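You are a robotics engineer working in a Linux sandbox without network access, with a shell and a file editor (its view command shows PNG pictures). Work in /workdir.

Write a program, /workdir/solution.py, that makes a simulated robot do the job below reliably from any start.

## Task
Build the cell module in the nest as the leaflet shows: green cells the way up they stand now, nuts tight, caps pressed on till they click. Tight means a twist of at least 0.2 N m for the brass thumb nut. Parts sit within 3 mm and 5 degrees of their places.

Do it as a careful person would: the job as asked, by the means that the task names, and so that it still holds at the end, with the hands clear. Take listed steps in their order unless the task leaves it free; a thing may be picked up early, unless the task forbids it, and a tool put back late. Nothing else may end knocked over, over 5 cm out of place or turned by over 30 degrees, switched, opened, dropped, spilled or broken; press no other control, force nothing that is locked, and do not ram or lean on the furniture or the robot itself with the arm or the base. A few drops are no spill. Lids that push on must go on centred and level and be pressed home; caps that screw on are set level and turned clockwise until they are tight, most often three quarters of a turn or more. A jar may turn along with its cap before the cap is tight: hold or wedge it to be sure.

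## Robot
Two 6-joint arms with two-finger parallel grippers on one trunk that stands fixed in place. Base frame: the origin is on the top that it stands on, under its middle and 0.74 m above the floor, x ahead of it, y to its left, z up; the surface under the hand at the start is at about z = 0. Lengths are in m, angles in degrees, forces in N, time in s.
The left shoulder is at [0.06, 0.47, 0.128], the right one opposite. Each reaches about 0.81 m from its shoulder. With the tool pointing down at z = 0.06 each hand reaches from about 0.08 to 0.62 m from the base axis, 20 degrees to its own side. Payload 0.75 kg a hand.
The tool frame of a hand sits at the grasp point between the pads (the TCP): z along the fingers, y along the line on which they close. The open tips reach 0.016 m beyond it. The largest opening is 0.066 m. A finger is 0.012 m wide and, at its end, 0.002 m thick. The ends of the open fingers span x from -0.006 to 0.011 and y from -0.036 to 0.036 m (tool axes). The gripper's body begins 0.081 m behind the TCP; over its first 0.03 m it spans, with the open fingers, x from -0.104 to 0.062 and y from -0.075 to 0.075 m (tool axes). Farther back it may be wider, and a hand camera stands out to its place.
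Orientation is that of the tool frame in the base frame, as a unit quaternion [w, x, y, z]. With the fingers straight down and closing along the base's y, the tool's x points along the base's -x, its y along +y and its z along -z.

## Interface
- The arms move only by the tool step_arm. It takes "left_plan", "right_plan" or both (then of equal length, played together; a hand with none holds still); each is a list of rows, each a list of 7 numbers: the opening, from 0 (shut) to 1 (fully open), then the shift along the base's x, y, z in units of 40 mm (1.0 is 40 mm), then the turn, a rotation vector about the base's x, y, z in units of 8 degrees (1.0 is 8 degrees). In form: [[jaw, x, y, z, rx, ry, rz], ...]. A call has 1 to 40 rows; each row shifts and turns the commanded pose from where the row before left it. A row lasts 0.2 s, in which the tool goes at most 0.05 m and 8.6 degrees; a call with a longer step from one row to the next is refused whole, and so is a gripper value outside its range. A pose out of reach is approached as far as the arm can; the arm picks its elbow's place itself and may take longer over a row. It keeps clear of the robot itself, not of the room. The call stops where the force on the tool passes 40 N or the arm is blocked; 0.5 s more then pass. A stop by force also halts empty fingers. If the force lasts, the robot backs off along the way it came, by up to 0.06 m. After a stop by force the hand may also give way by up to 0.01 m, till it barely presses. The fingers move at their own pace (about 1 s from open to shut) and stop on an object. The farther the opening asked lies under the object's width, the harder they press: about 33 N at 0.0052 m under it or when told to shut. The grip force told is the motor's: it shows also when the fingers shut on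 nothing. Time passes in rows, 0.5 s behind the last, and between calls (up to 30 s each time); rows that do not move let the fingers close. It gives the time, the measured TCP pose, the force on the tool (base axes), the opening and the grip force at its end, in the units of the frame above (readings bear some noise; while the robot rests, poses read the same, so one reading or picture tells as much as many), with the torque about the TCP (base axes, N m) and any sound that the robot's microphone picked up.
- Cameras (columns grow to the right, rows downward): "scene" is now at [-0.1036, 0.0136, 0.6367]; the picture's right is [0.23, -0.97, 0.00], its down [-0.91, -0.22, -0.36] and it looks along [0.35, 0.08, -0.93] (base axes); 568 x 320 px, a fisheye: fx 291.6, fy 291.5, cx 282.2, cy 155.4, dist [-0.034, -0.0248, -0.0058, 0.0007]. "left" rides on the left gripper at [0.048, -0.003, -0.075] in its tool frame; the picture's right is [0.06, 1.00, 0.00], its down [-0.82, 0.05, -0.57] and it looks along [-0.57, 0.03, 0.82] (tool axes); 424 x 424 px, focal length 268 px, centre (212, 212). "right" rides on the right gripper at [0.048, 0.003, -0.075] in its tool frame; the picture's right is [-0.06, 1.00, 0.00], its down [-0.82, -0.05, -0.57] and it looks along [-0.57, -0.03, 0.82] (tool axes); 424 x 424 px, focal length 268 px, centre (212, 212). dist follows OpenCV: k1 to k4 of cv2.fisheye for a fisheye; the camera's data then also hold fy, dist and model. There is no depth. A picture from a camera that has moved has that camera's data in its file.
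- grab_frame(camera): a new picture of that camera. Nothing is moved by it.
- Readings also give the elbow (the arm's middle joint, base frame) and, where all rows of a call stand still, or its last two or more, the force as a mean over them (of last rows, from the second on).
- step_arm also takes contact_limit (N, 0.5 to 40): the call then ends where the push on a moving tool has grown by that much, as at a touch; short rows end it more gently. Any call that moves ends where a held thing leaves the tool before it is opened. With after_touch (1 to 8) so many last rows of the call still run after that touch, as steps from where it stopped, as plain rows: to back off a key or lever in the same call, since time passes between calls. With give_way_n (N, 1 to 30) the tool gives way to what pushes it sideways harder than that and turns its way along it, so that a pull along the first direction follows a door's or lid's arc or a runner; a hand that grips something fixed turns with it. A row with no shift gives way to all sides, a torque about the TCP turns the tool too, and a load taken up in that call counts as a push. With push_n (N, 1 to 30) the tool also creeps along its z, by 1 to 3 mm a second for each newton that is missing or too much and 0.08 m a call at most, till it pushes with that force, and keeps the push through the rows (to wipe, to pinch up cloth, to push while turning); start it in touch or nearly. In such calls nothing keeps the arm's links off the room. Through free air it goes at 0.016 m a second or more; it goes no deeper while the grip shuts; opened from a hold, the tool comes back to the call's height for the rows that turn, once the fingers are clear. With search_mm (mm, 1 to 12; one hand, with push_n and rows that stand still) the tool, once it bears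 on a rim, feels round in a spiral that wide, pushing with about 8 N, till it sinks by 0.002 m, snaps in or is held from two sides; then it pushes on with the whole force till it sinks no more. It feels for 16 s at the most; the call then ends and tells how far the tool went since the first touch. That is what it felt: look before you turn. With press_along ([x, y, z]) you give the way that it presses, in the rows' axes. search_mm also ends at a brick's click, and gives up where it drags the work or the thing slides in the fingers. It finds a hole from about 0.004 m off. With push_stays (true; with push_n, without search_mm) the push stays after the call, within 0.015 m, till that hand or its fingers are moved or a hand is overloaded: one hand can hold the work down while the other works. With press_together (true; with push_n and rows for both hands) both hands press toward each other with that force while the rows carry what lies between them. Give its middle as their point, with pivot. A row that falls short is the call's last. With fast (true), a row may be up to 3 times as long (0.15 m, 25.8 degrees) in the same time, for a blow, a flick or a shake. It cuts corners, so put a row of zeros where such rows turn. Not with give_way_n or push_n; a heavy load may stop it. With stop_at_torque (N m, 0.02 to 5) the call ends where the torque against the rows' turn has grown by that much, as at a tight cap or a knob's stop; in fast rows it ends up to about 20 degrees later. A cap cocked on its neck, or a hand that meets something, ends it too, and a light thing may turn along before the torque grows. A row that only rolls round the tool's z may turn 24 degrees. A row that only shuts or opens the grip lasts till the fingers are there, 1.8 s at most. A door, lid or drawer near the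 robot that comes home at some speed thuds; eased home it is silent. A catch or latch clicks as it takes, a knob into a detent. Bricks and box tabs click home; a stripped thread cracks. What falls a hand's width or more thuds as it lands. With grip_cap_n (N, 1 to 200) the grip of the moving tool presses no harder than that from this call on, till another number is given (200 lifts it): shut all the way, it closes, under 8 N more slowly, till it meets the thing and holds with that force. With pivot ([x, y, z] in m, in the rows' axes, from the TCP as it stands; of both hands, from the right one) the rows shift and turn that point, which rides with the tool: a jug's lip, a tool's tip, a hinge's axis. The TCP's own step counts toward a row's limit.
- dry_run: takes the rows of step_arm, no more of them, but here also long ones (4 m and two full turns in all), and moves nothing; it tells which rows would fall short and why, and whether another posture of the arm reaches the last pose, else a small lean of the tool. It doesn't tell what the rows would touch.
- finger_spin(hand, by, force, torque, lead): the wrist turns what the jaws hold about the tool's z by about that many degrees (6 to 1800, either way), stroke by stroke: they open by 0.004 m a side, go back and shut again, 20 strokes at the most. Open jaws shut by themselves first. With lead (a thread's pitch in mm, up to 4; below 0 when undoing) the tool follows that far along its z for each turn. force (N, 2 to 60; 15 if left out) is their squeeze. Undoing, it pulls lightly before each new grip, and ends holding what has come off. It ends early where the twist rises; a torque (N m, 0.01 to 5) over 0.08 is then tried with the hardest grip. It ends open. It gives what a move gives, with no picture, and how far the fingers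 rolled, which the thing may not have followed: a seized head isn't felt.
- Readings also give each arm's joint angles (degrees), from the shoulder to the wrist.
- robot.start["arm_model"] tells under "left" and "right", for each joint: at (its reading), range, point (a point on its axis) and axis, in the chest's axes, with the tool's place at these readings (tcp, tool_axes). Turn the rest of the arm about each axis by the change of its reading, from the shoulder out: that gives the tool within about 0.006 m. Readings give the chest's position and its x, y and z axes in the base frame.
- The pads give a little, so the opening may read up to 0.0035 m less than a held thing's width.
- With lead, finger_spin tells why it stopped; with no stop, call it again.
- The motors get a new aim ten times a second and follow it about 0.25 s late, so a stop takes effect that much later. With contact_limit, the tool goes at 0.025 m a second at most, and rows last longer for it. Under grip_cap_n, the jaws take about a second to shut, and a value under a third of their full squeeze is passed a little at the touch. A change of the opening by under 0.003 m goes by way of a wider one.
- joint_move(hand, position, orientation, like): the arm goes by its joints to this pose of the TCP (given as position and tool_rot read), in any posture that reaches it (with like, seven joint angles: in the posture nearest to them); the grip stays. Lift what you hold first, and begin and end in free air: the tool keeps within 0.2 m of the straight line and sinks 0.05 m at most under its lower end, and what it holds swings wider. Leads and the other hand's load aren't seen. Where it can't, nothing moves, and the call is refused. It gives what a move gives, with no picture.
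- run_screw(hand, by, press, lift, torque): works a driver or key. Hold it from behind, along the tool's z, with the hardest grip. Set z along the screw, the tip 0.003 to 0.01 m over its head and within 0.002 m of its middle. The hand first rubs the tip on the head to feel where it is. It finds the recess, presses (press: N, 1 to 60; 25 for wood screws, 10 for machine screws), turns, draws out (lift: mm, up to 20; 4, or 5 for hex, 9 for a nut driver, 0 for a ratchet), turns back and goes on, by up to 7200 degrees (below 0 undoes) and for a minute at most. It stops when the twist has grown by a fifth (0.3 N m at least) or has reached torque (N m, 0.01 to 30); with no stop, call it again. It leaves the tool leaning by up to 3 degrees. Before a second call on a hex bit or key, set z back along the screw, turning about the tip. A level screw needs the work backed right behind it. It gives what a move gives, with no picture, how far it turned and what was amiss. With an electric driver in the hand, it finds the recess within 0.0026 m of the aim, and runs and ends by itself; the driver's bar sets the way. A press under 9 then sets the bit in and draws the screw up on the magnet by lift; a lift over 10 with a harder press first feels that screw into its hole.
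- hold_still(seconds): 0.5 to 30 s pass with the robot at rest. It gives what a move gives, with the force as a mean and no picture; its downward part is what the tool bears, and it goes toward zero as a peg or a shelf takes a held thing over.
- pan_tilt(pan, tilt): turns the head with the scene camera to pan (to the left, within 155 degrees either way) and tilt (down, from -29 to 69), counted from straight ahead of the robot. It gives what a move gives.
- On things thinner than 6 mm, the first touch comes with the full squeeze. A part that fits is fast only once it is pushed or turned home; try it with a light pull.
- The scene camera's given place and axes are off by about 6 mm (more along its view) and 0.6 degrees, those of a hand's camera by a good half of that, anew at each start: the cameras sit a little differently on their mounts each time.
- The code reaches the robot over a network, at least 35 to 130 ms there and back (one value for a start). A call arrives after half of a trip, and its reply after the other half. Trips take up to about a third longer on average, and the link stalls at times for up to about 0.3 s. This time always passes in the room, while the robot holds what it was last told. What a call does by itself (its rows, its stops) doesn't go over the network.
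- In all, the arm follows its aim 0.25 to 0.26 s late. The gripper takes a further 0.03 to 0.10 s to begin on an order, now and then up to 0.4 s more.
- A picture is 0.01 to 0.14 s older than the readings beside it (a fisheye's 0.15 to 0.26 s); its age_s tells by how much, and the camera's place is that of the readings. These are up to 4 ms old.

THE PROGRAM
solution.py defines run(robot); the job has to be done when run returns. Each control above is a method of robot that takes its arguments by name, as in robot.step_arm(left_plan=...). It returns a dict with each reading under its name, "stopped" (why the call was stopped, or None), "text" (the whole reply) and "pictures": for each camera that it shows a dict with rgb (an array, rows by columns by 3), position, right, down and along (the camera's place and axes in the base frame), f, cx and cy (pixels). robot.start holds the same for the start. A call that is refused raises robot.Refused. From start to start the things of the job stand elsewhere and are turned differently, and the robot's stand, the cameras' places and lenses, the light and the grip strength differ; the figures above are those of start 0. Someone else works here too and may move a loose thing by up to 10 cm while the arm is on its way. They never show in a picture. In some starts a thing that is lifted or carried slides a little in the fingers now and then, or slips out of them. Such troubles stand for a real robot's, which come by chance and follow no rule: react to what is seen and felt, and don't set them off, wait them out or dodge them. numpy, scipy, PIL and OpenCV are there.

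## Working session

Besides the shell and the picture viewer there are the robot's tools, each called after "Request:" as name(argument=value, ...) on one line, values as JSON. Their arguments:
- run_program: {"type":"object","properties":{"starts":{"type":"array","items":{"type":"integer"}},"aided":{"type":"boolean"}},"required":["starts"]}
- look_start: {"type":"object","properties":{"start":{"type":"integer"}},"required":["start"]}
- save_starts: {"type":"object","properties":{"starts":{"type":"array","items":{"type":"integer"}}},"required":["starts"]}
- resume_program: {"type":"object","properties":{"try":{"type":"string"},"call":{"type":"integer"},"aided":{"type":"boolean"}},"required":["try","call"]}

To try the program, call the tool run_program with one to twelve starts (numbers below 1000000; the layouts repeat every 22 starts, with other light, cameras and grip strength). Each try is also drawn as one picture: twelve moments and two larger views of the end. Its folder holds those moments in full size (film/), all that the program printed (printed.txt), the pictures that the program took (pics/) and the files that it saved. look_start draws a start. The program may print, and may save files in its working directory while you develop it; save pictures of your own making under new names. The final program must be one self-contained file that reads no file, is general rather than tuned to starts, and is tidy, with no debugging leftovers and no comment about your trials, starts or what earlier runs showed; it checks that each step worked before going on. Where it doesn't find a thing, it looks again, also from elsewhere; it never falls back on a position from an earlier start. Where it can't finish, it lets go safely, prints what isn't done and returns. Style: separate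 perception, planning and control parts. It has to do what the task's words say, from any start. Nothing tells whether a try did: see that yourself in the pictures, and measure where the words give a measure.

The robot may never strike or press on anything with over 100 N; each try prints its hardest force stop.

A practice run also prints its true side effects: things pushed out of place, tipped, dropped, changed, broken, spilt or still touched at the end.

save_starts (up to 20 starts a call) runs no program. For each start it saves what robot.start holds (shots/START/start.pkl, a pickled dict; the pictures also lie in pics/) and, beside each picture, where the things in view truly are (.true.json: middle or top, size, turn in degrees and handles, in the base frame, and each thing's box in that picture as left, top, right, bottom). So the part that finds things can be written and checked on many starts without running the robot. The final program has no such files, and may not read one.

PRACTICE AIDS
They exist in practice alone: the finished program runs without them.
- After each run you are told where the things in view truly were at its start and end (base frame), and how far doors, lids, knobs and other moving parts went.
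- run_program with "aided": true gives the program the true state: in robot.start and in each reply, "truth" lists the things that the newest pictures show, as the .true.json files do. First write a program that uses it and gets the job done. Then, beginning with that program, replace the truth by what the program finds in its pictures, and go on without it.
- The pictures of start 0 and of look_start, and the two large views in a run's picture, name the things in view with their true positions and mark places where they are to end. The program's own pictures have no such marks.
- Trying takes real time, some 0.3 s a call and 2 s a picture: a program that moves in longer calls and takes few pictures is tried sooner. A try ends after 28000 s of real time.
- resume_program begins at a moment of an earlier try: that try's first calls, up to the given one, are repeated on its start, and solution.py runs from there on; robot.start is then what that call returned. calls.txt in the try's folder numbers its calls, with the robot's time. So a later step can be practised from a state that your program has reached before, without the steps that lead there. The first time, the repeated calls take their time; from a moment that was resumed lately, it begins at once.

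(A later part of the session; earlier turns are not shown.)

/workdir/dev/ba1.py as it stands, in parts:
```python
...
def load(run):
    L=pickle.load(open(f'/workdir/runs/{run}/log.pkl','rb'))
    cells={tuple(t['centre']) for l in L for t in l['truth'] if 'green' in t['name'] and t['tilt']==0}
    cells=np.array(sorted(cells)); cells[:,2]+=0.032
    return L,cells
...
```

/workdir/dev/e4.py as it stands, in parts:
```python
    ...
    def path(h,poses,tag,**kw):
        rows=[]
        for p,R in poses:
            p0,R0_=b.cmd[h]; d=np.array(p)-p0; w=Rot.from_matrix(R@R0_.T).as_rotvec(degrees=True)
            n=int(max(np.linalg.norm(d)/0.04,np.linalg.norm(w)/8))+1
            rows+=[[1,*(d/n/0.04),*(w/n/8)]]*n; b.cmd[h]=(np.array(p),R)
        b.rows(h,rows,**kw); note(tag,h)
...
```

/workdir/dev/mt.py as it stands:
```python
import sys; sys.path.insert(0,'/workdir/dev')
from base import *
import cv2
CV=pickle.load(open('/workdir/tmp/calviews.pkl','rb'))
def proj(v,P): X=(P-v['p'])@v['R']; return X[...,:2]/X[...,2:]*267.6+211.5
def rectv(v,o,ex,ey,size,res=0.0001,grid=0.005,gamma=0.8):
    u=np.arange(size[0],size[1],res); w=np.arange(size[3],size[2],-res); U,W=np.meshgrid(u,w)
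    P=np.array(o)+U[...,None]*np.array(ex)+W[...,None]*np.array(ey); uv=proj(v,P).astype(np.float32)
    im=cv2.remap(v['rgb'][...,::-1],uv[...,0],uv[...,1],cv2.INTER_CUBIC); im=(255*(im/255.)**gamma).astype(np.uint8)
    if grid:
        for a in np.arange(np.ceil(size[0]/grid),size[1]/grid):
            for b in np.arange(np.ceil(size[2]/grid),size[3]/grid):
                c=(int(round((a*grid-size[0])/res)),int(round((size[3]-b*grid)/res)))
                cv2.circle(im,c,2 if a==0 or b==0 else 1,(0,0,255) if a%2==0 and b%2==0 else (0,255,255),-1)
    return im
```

View /workdir/tmp/m.png

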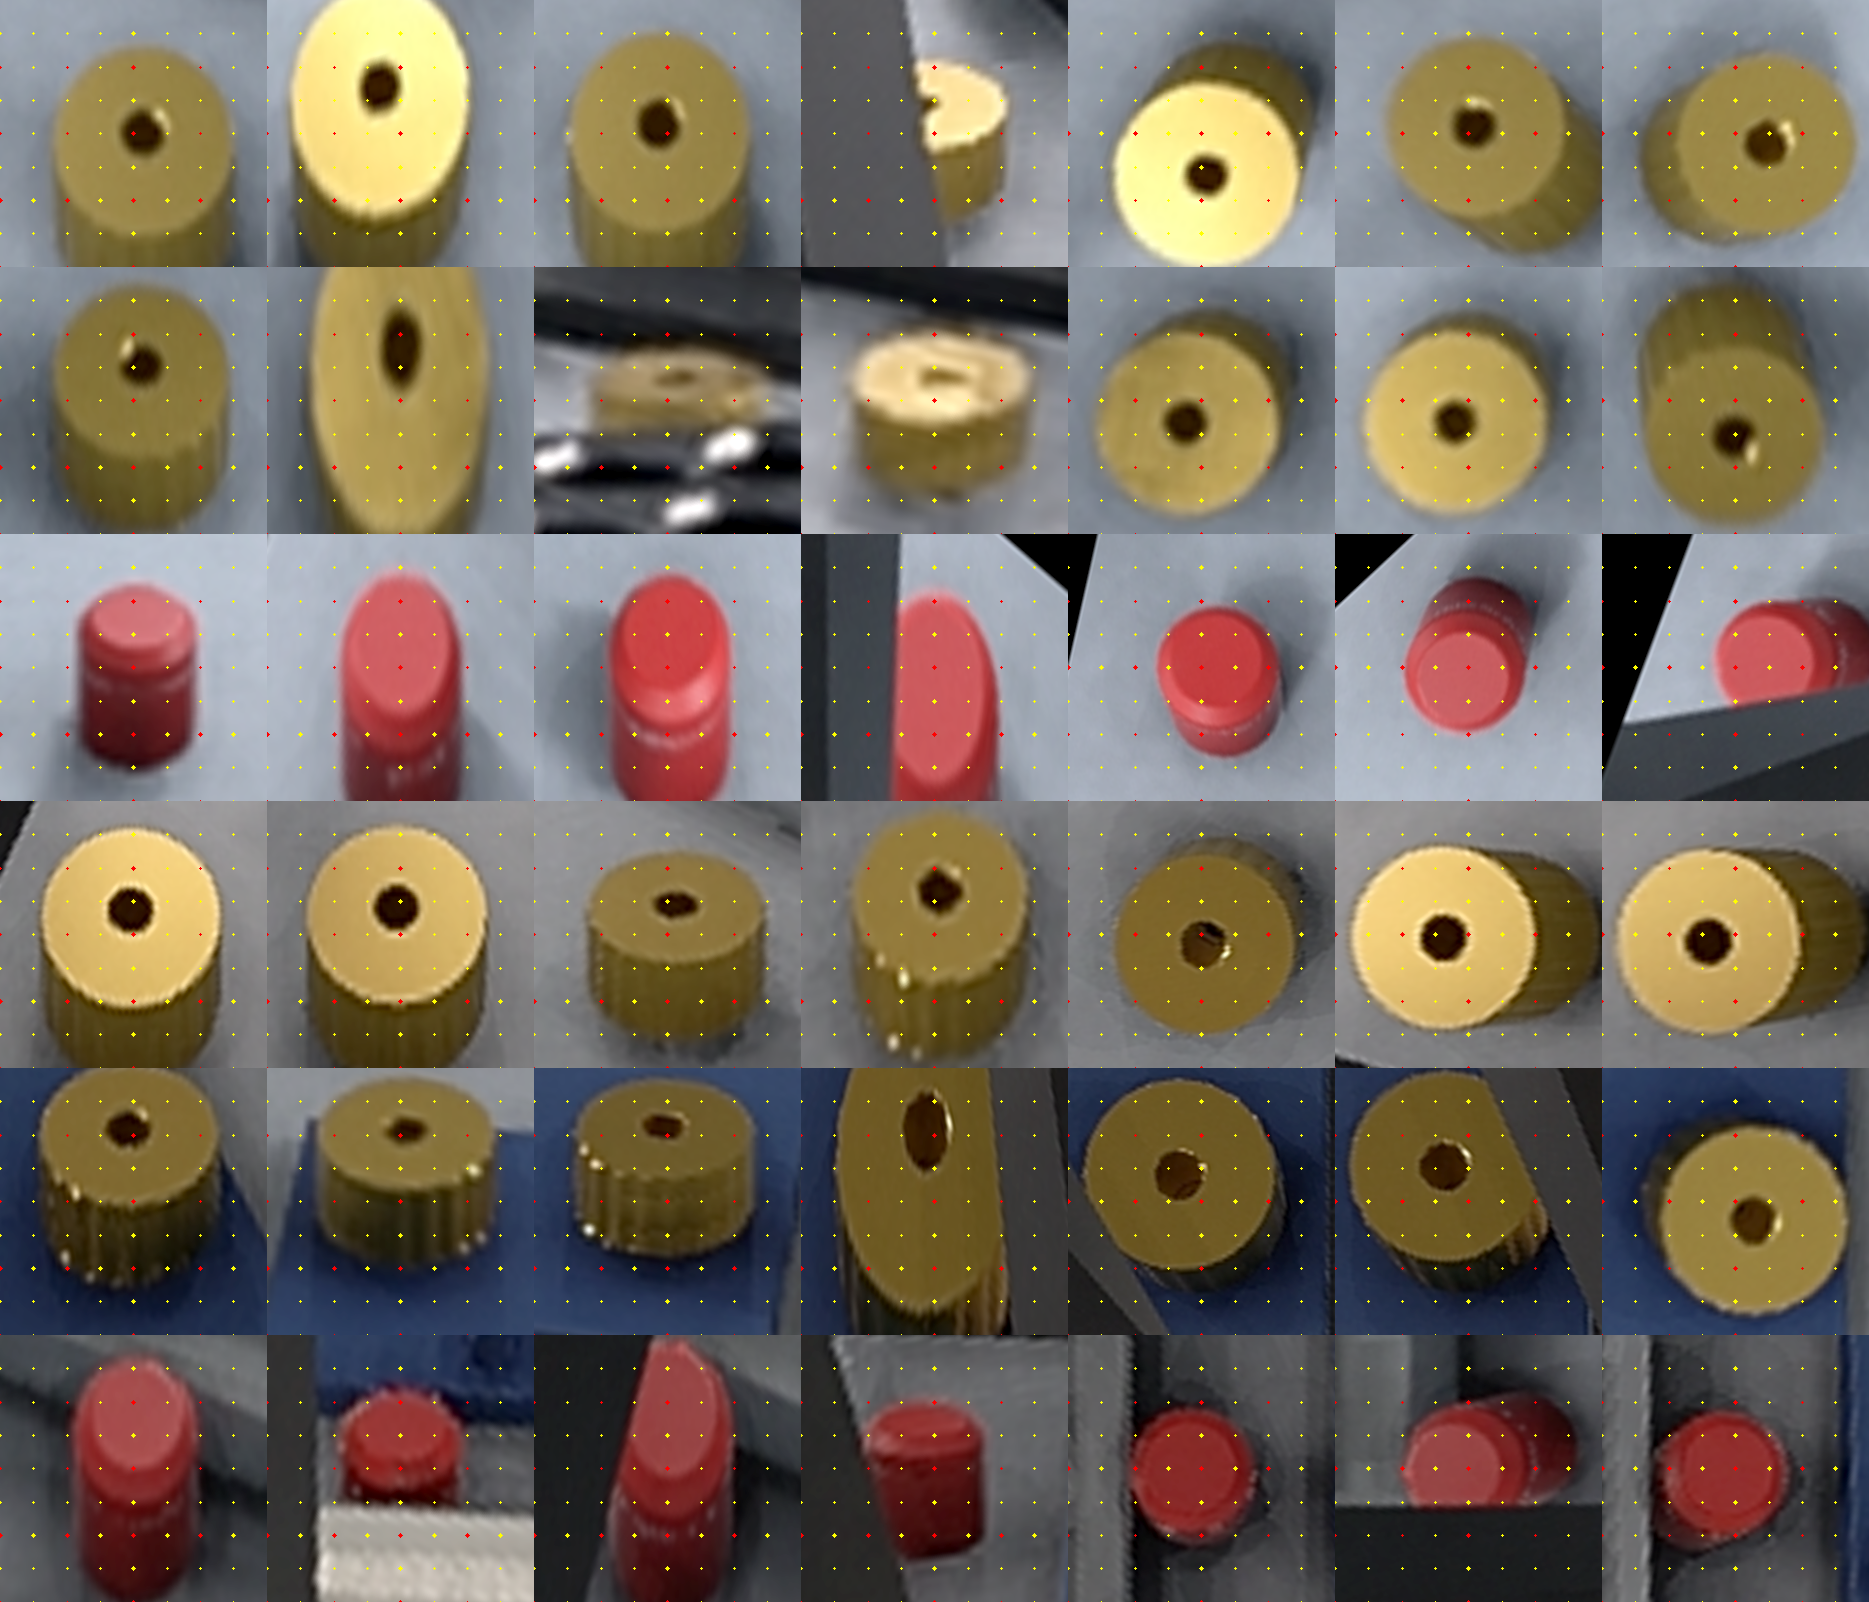

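```bash
cd /workdir; python - <<'E'
import sys; sys.path.insert(0,'/workdir/dev')
from mt import *
rec=pickle.load(open('runs/007_start5/rec.pkl','rb'))
for i,r in enumerate(rec):
    if r['tag'] in('jm','touch','park'): print(r['tag'],rec[i-1]['st']['clock'],r['st']['clock'],rec[i-1]['cmd'][0],r['cmd'][0]); print(r['st']['text'][:900]); print(list(r['st']))
V=CV['005_start9']['views']+CV['005_start4']['views']
L=pickle.load(open('runs/005_start4/log.pkl','rb')); print({k:(v if k!='rgb' else v.shape) for k,v in L[0]['pic'].items()})
V=CV['005_start4']['views']
ims=[]
for v in V:
    if v['cam']=='left' and v['tag'] in('lying','copper busbar','nest'):
        c=np.array([.32,.24,.03]); uv=proj(v,c)
        if np.abs(uv-212).max()<130: ims.append(rectv(v,c,[0,-1,0],[1,0,0],(-.11,.11,-.11,.11),0.0005,0.01,0.5))
print(len(ims)); ims=(ims*2)[:8]
cv2.imwrite('/workdir/tmp/m.png',np.vstack([np.hstack(ims[:4]),np.hstack(ims[4:])]))
E
cat runs/007_start5/calls.txt | head -5; grep -n joint_move runs/00*/calls.txt | head
```

```text
park 140.9 1.6 [ 0.44 -0.15  0.03] [0.25 0.42 0.28]
clock: 1.6
left_position: [0.2544, 0.4202, 0.2811]
left_tool_rot: [0.006, 0.001, 1.0, -0.002]
left_wrist_force: [4.7, -2.5, 4.2]
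left_torque: [-0.14, -0.22, 0.02]
left_width: 0.0658
left_grip_force: 0.0
left_joint angles: [14.3, -29.3, 0.0, 107.4, 0.0, 101.3, 14.1]
left_elbow: [-0.0306, 0.4949, 0.4195]
right_position: [0.3465, -0.065, 0.2146]
right_tool_rot: [-0.006, -0.002, 1.0, -0.008]
right_wrist_force: [-6.1, -9.2, -6.3]
right_torque: [0.23, -0.16, 0.0]
right_width: 0.0662
right_grip_force: 0.1
right_joint angles: [54.7, 31.1, 0.0, 47.3, 0.1, 102.7, 54.5]
right_elbow: [0.1787, -0.3021, 0.3547]
left joints allow a turn about the tool's z of: [190.0, -160.0]
chest position: [0.0, 0.0, 0.128]
chest axes: [[1.0, 0.0, 0.0], [0.0, 1.0, 0.0], [0.0, 0.0, 1.0]]
head pan, tilt: [-8.3, 65.2]
['stopped', 'text', 'clock', 'left_position', 'left_tool_rot', 'left_wrist_force', 'left_torque', 'left_width', 'left_grip_force', 'left_joint angles', 'left_elbow', 'right_position', 'right_tool_rot', 'right_wrist_force', 'right_torque', 'right_width', 'right_grip_force', 'right_joint angles', 'right_elbow', "left joints allow a turn about the tool's z of", 'chest position', 'chest axes', 'head pan, tilt']
jm 122.2 123.8 [ 0.25 -0.25  0.16] [ 0.28 -0.03  0.16]
clock: 123.8
left_position: [0.2514, 0.4219, 0.2804]
left_tool_rot: [0.003, 0.0, 1.0, 0.0]
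left_wrist_force: [-0.4, 0.0, 0.6]
left_torque: [-0.01, -0.06, 0.01]
left_width: 0.0658
left_grip_force: 0.1
left_joint angles: [14.1, -29.8, 0.0, 107.8, 0.0, 101.6, 14.1]
left_elbow: [-0.0352, 0.4932, 0.418]
right_position: [0.2779, -0.0337, 0.1525]
right_tool_rot: [0.065, -0.497, 0.865, 0.035]
right_wrist_force: [-5.8, -10.3, -2.3]
right_torque: [-0.15, 0.19, 0.0]
right_width: 0.0662
right_grip_force: 0.1
right_joint angles: [63.8, 20.5, 0.0, 76.8, -0.8, 74.3, 4.2]
right_elbow: [0.1328, -0.3263, 0.3906]
chest position: [0.0, 0.0, 0.128]
chest axes: [[1.0, 0.0, 0.0], [0.0, 1.0, 0.0], [0.0, 0.0, 1.0]]
head pan, tilt: [-8.3, 65.2]
['stopped', 'text', 'clock', 'left_position', 'left_tool_rot', 'left_wrist_force', 'left_torque', 'left_width', 'left_grip_force', 'left_joint angles', 'left_elbow', 'right_position', 'right_tool_rot', 'right_wrist_force', 'right_torque', 'right_width', 'right_grip_force', 'right_joint angles', 'right_elbow', 'chest position', 'chest axes', 'head pan, tilt']
touch 134.2 136.2 [ 0.44 -0.15  0.04] [ 0.44 -0.15  0.  ]
clock: 136.2
left_position: [0.2514, 0.4219, 0.2804]
left_tool_rot: [0.003, 0.0, 1.0, 0.0]
left_wrist_force: [0.4, -0.8, -0.5]
left_torque: [-0.02, 0.01, 0.02]
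left_width: 0.0658
left_grip_force: 0.0
left_joint angles: [14.1, -29.8, 0.0, 107.8, 0.0, 101.6, 14.1]
left_elbow: [-0.0352, 0.4932, 0.418]
right_position: [0.4373, -0.1529, 0.0158]
right_tool_rot: [-0.006, 0.001, 1.0, -0.005]
right_wrist_force: [-1.1, -2.2, -1.3]
right_torque: [0.2, -0.23, 0.01]
right_width: 0.0662
right_grip_force: 0.1
right_joint angles: [40.1, 35.4, 0.0, 78.7, 0.0, 66.8, 40.2]
right_elbow: [0.2301, -0.3296, 0.3376]
right joints allow a turn about the tool's z of: [130.0, -210.0]
chest position: [0.0, 0.0, 0.128]
chest axes: [[1.0, 0.0, 0.0], [0.0, 1.0, 0.0], [0.0, 0.0, 1.0]]
head pan, tilt: [-8.3, 65.2]
stopped in row 2 (right hand): the force on the tool changed by as much as was asked; the commanded pose now
['stopped', 'text', 'clock', 'left_position', 'left_tool_rot', 'left_wrist_force', 'left_torque', 'left_width', 'left_grip_force', 'left_joint angles', 'left_elbow', 'right_position', 'right_tool_rot', 'right_wrist_force', 'right_torque', 'right_width', 'right_grip_force', 'right_joint angles', 'right_elbow', "right joints allow a turn about the tool's z of", 'chest position', 'chest axes', 'head pan, tilt', 'stopped in row 2 (right hand)']
{'position': array([-0.0905, -0.    ,  0.6464]), 'right': array([-0.0011, -1.    ,  0.    ]), 'down': array([-0.8663,  0.001 , -0.4995]), 'along': array([ 0.4995, -0.0006, -0.8663]), 'f': 291.6, 'cx': 282.2, 'cy': 155.4, 'fy': 291.5, 'dist': array([-0.034 , -0.0248, -0.0058,  0.0007]), 'model': 'fisheye', 'age_s': 0.219, 'rgb': (320, 568, 3)}
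3
1 1.6 s step_arm
2 3.7 s step_arm
3 4.9 s step_arm
4 5.7 s step_arm
5 6.5 s step_arm
runs/004_start14/calls.txt:46:46 40.7 s joint_move
runs/004_start14/calls.txt:49:49 43.8 s joint_move
runs/004_start14/calls.txt:52:52 46.0 s joint_move
runs/004_start14/calls.txt:55:55 48.3 s joint_move
runs/004_start14/calls.txt:58:58 52.0 s joint_move
runs/004_start14/calls.txt:61:61 54.7 s joint_move
runs/004_start14/calls.txt:64:64 57.0 s joint_move
runs/004_start14/calls.txt:67:67 61.0 s joint_move
runs/004_start14/calls.txt:70:70 63.9 s joint_move
runs/004_start14/calls.txt:73:73 67.0 s joint_moveTraceback (most recent call last):
  File "<stdin>", line 15, in <module>
    return _nx.concatenate(arrs, 0, dtype=dtype, casting=casting)
           ~~~~~~~~~~~~~~~^^^^^^^^^^^^^^^^^^^^^^^^^^^^^^^^^^^^^^^
ValueError: all the input array dimensions except for the concatenation axis must match exactly, but along dimension 1, the array at index 0 has size 1760 and the array at index 1 has size 880
```

View /workdir/tmp/m.png

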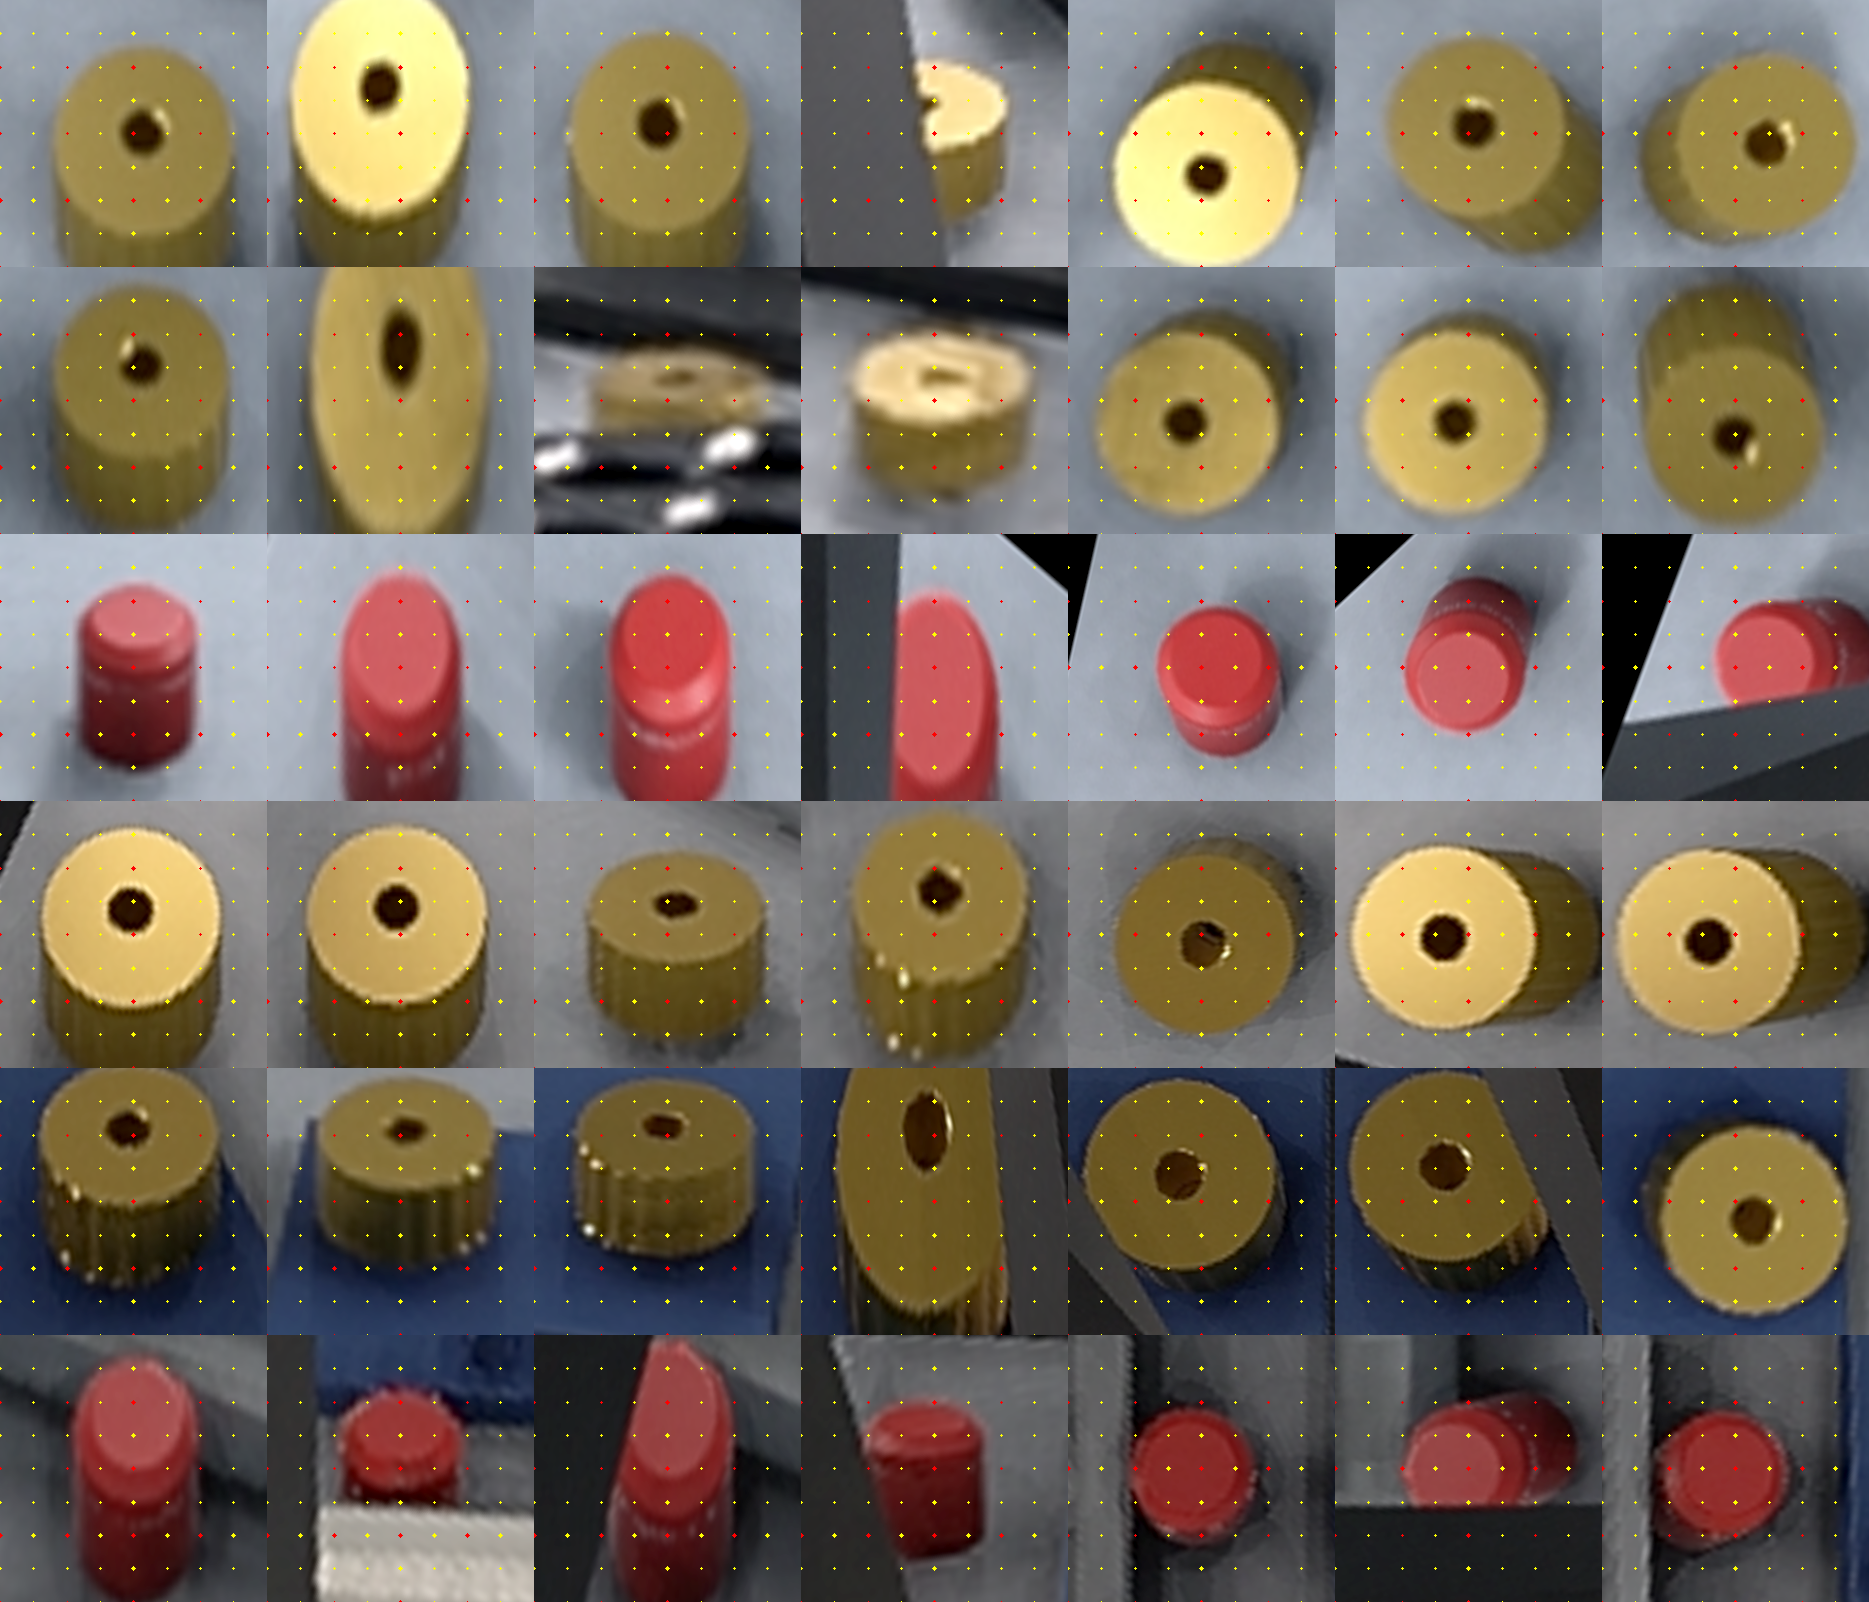

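```bash
cd /workdir; python - <<'E'
import sys; sys.path.insert(0,'/workdir/dev')
from mt import *
rec=pickle.load(open('runs/007_start5/rec.pkl','rb'))
for i,r in enumerate(rec):
    if r['tag'] in('touch',): print(r['st']['text'][-330:]); print(repr(r['st']['stopped'])); print([ (x['st']['right_position'],x['st']['clock']) for x in rec[i:i+6]])
V=CV['005_start4']['views']
ims=[]
for v in V:
    if v['cam']=='left' and v['tag'] in('lying','copper busbar','nest'):
        c=np.array([.32,.24,.03]); uv=proj(v,c)
        if np.abs(uv-212).max()<170: ims.append(rectv(v,c,[0,-1,0],[1,0,0],(-.11,.11,-.11,.11),0.0005,0.01,0.5))
print(len(ims)); ims=(ims*4)[:8]
cv2.imwrite('/workdir/tmp/m.png',np.vstack([np.hstack(ims[:4]),np.hstack(ims[4:])]))
E
```

```text
rn about the tool's z of: [130.0, -210.0]
chest position: [0.0, 0.0, 0.128]
chest axes: [[1.0, 0.0, 0.0], [0.0, 1.0, 0.0], [0.0, 0.0, 1.0]]
head pan, tilt: [-8.3, 65.2]
stopped in row 2 (right hand): the force on the tool changed by as much as was asked; the commanded pose now lies on the row's line, as far along as the tool got
"stopped in row 2 (right hand): the force on the tool changed by as much as was asked; the commanded pose now lies on the row's line, as far along as the tool got"
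[([0.4373, -0.1529, 0.0158], 136.2), ([0.4371, -0.153, 0.0158], 137.2), ([0.4371, -0.153, 0.0158], 138.2), ([0.437, -0.153, 0.0158], 139.2), ([0.4348, -0.1548, 0.0328], 139.9), ([0.4348, -0.1545, 0.0334], 140.9)]
6
```

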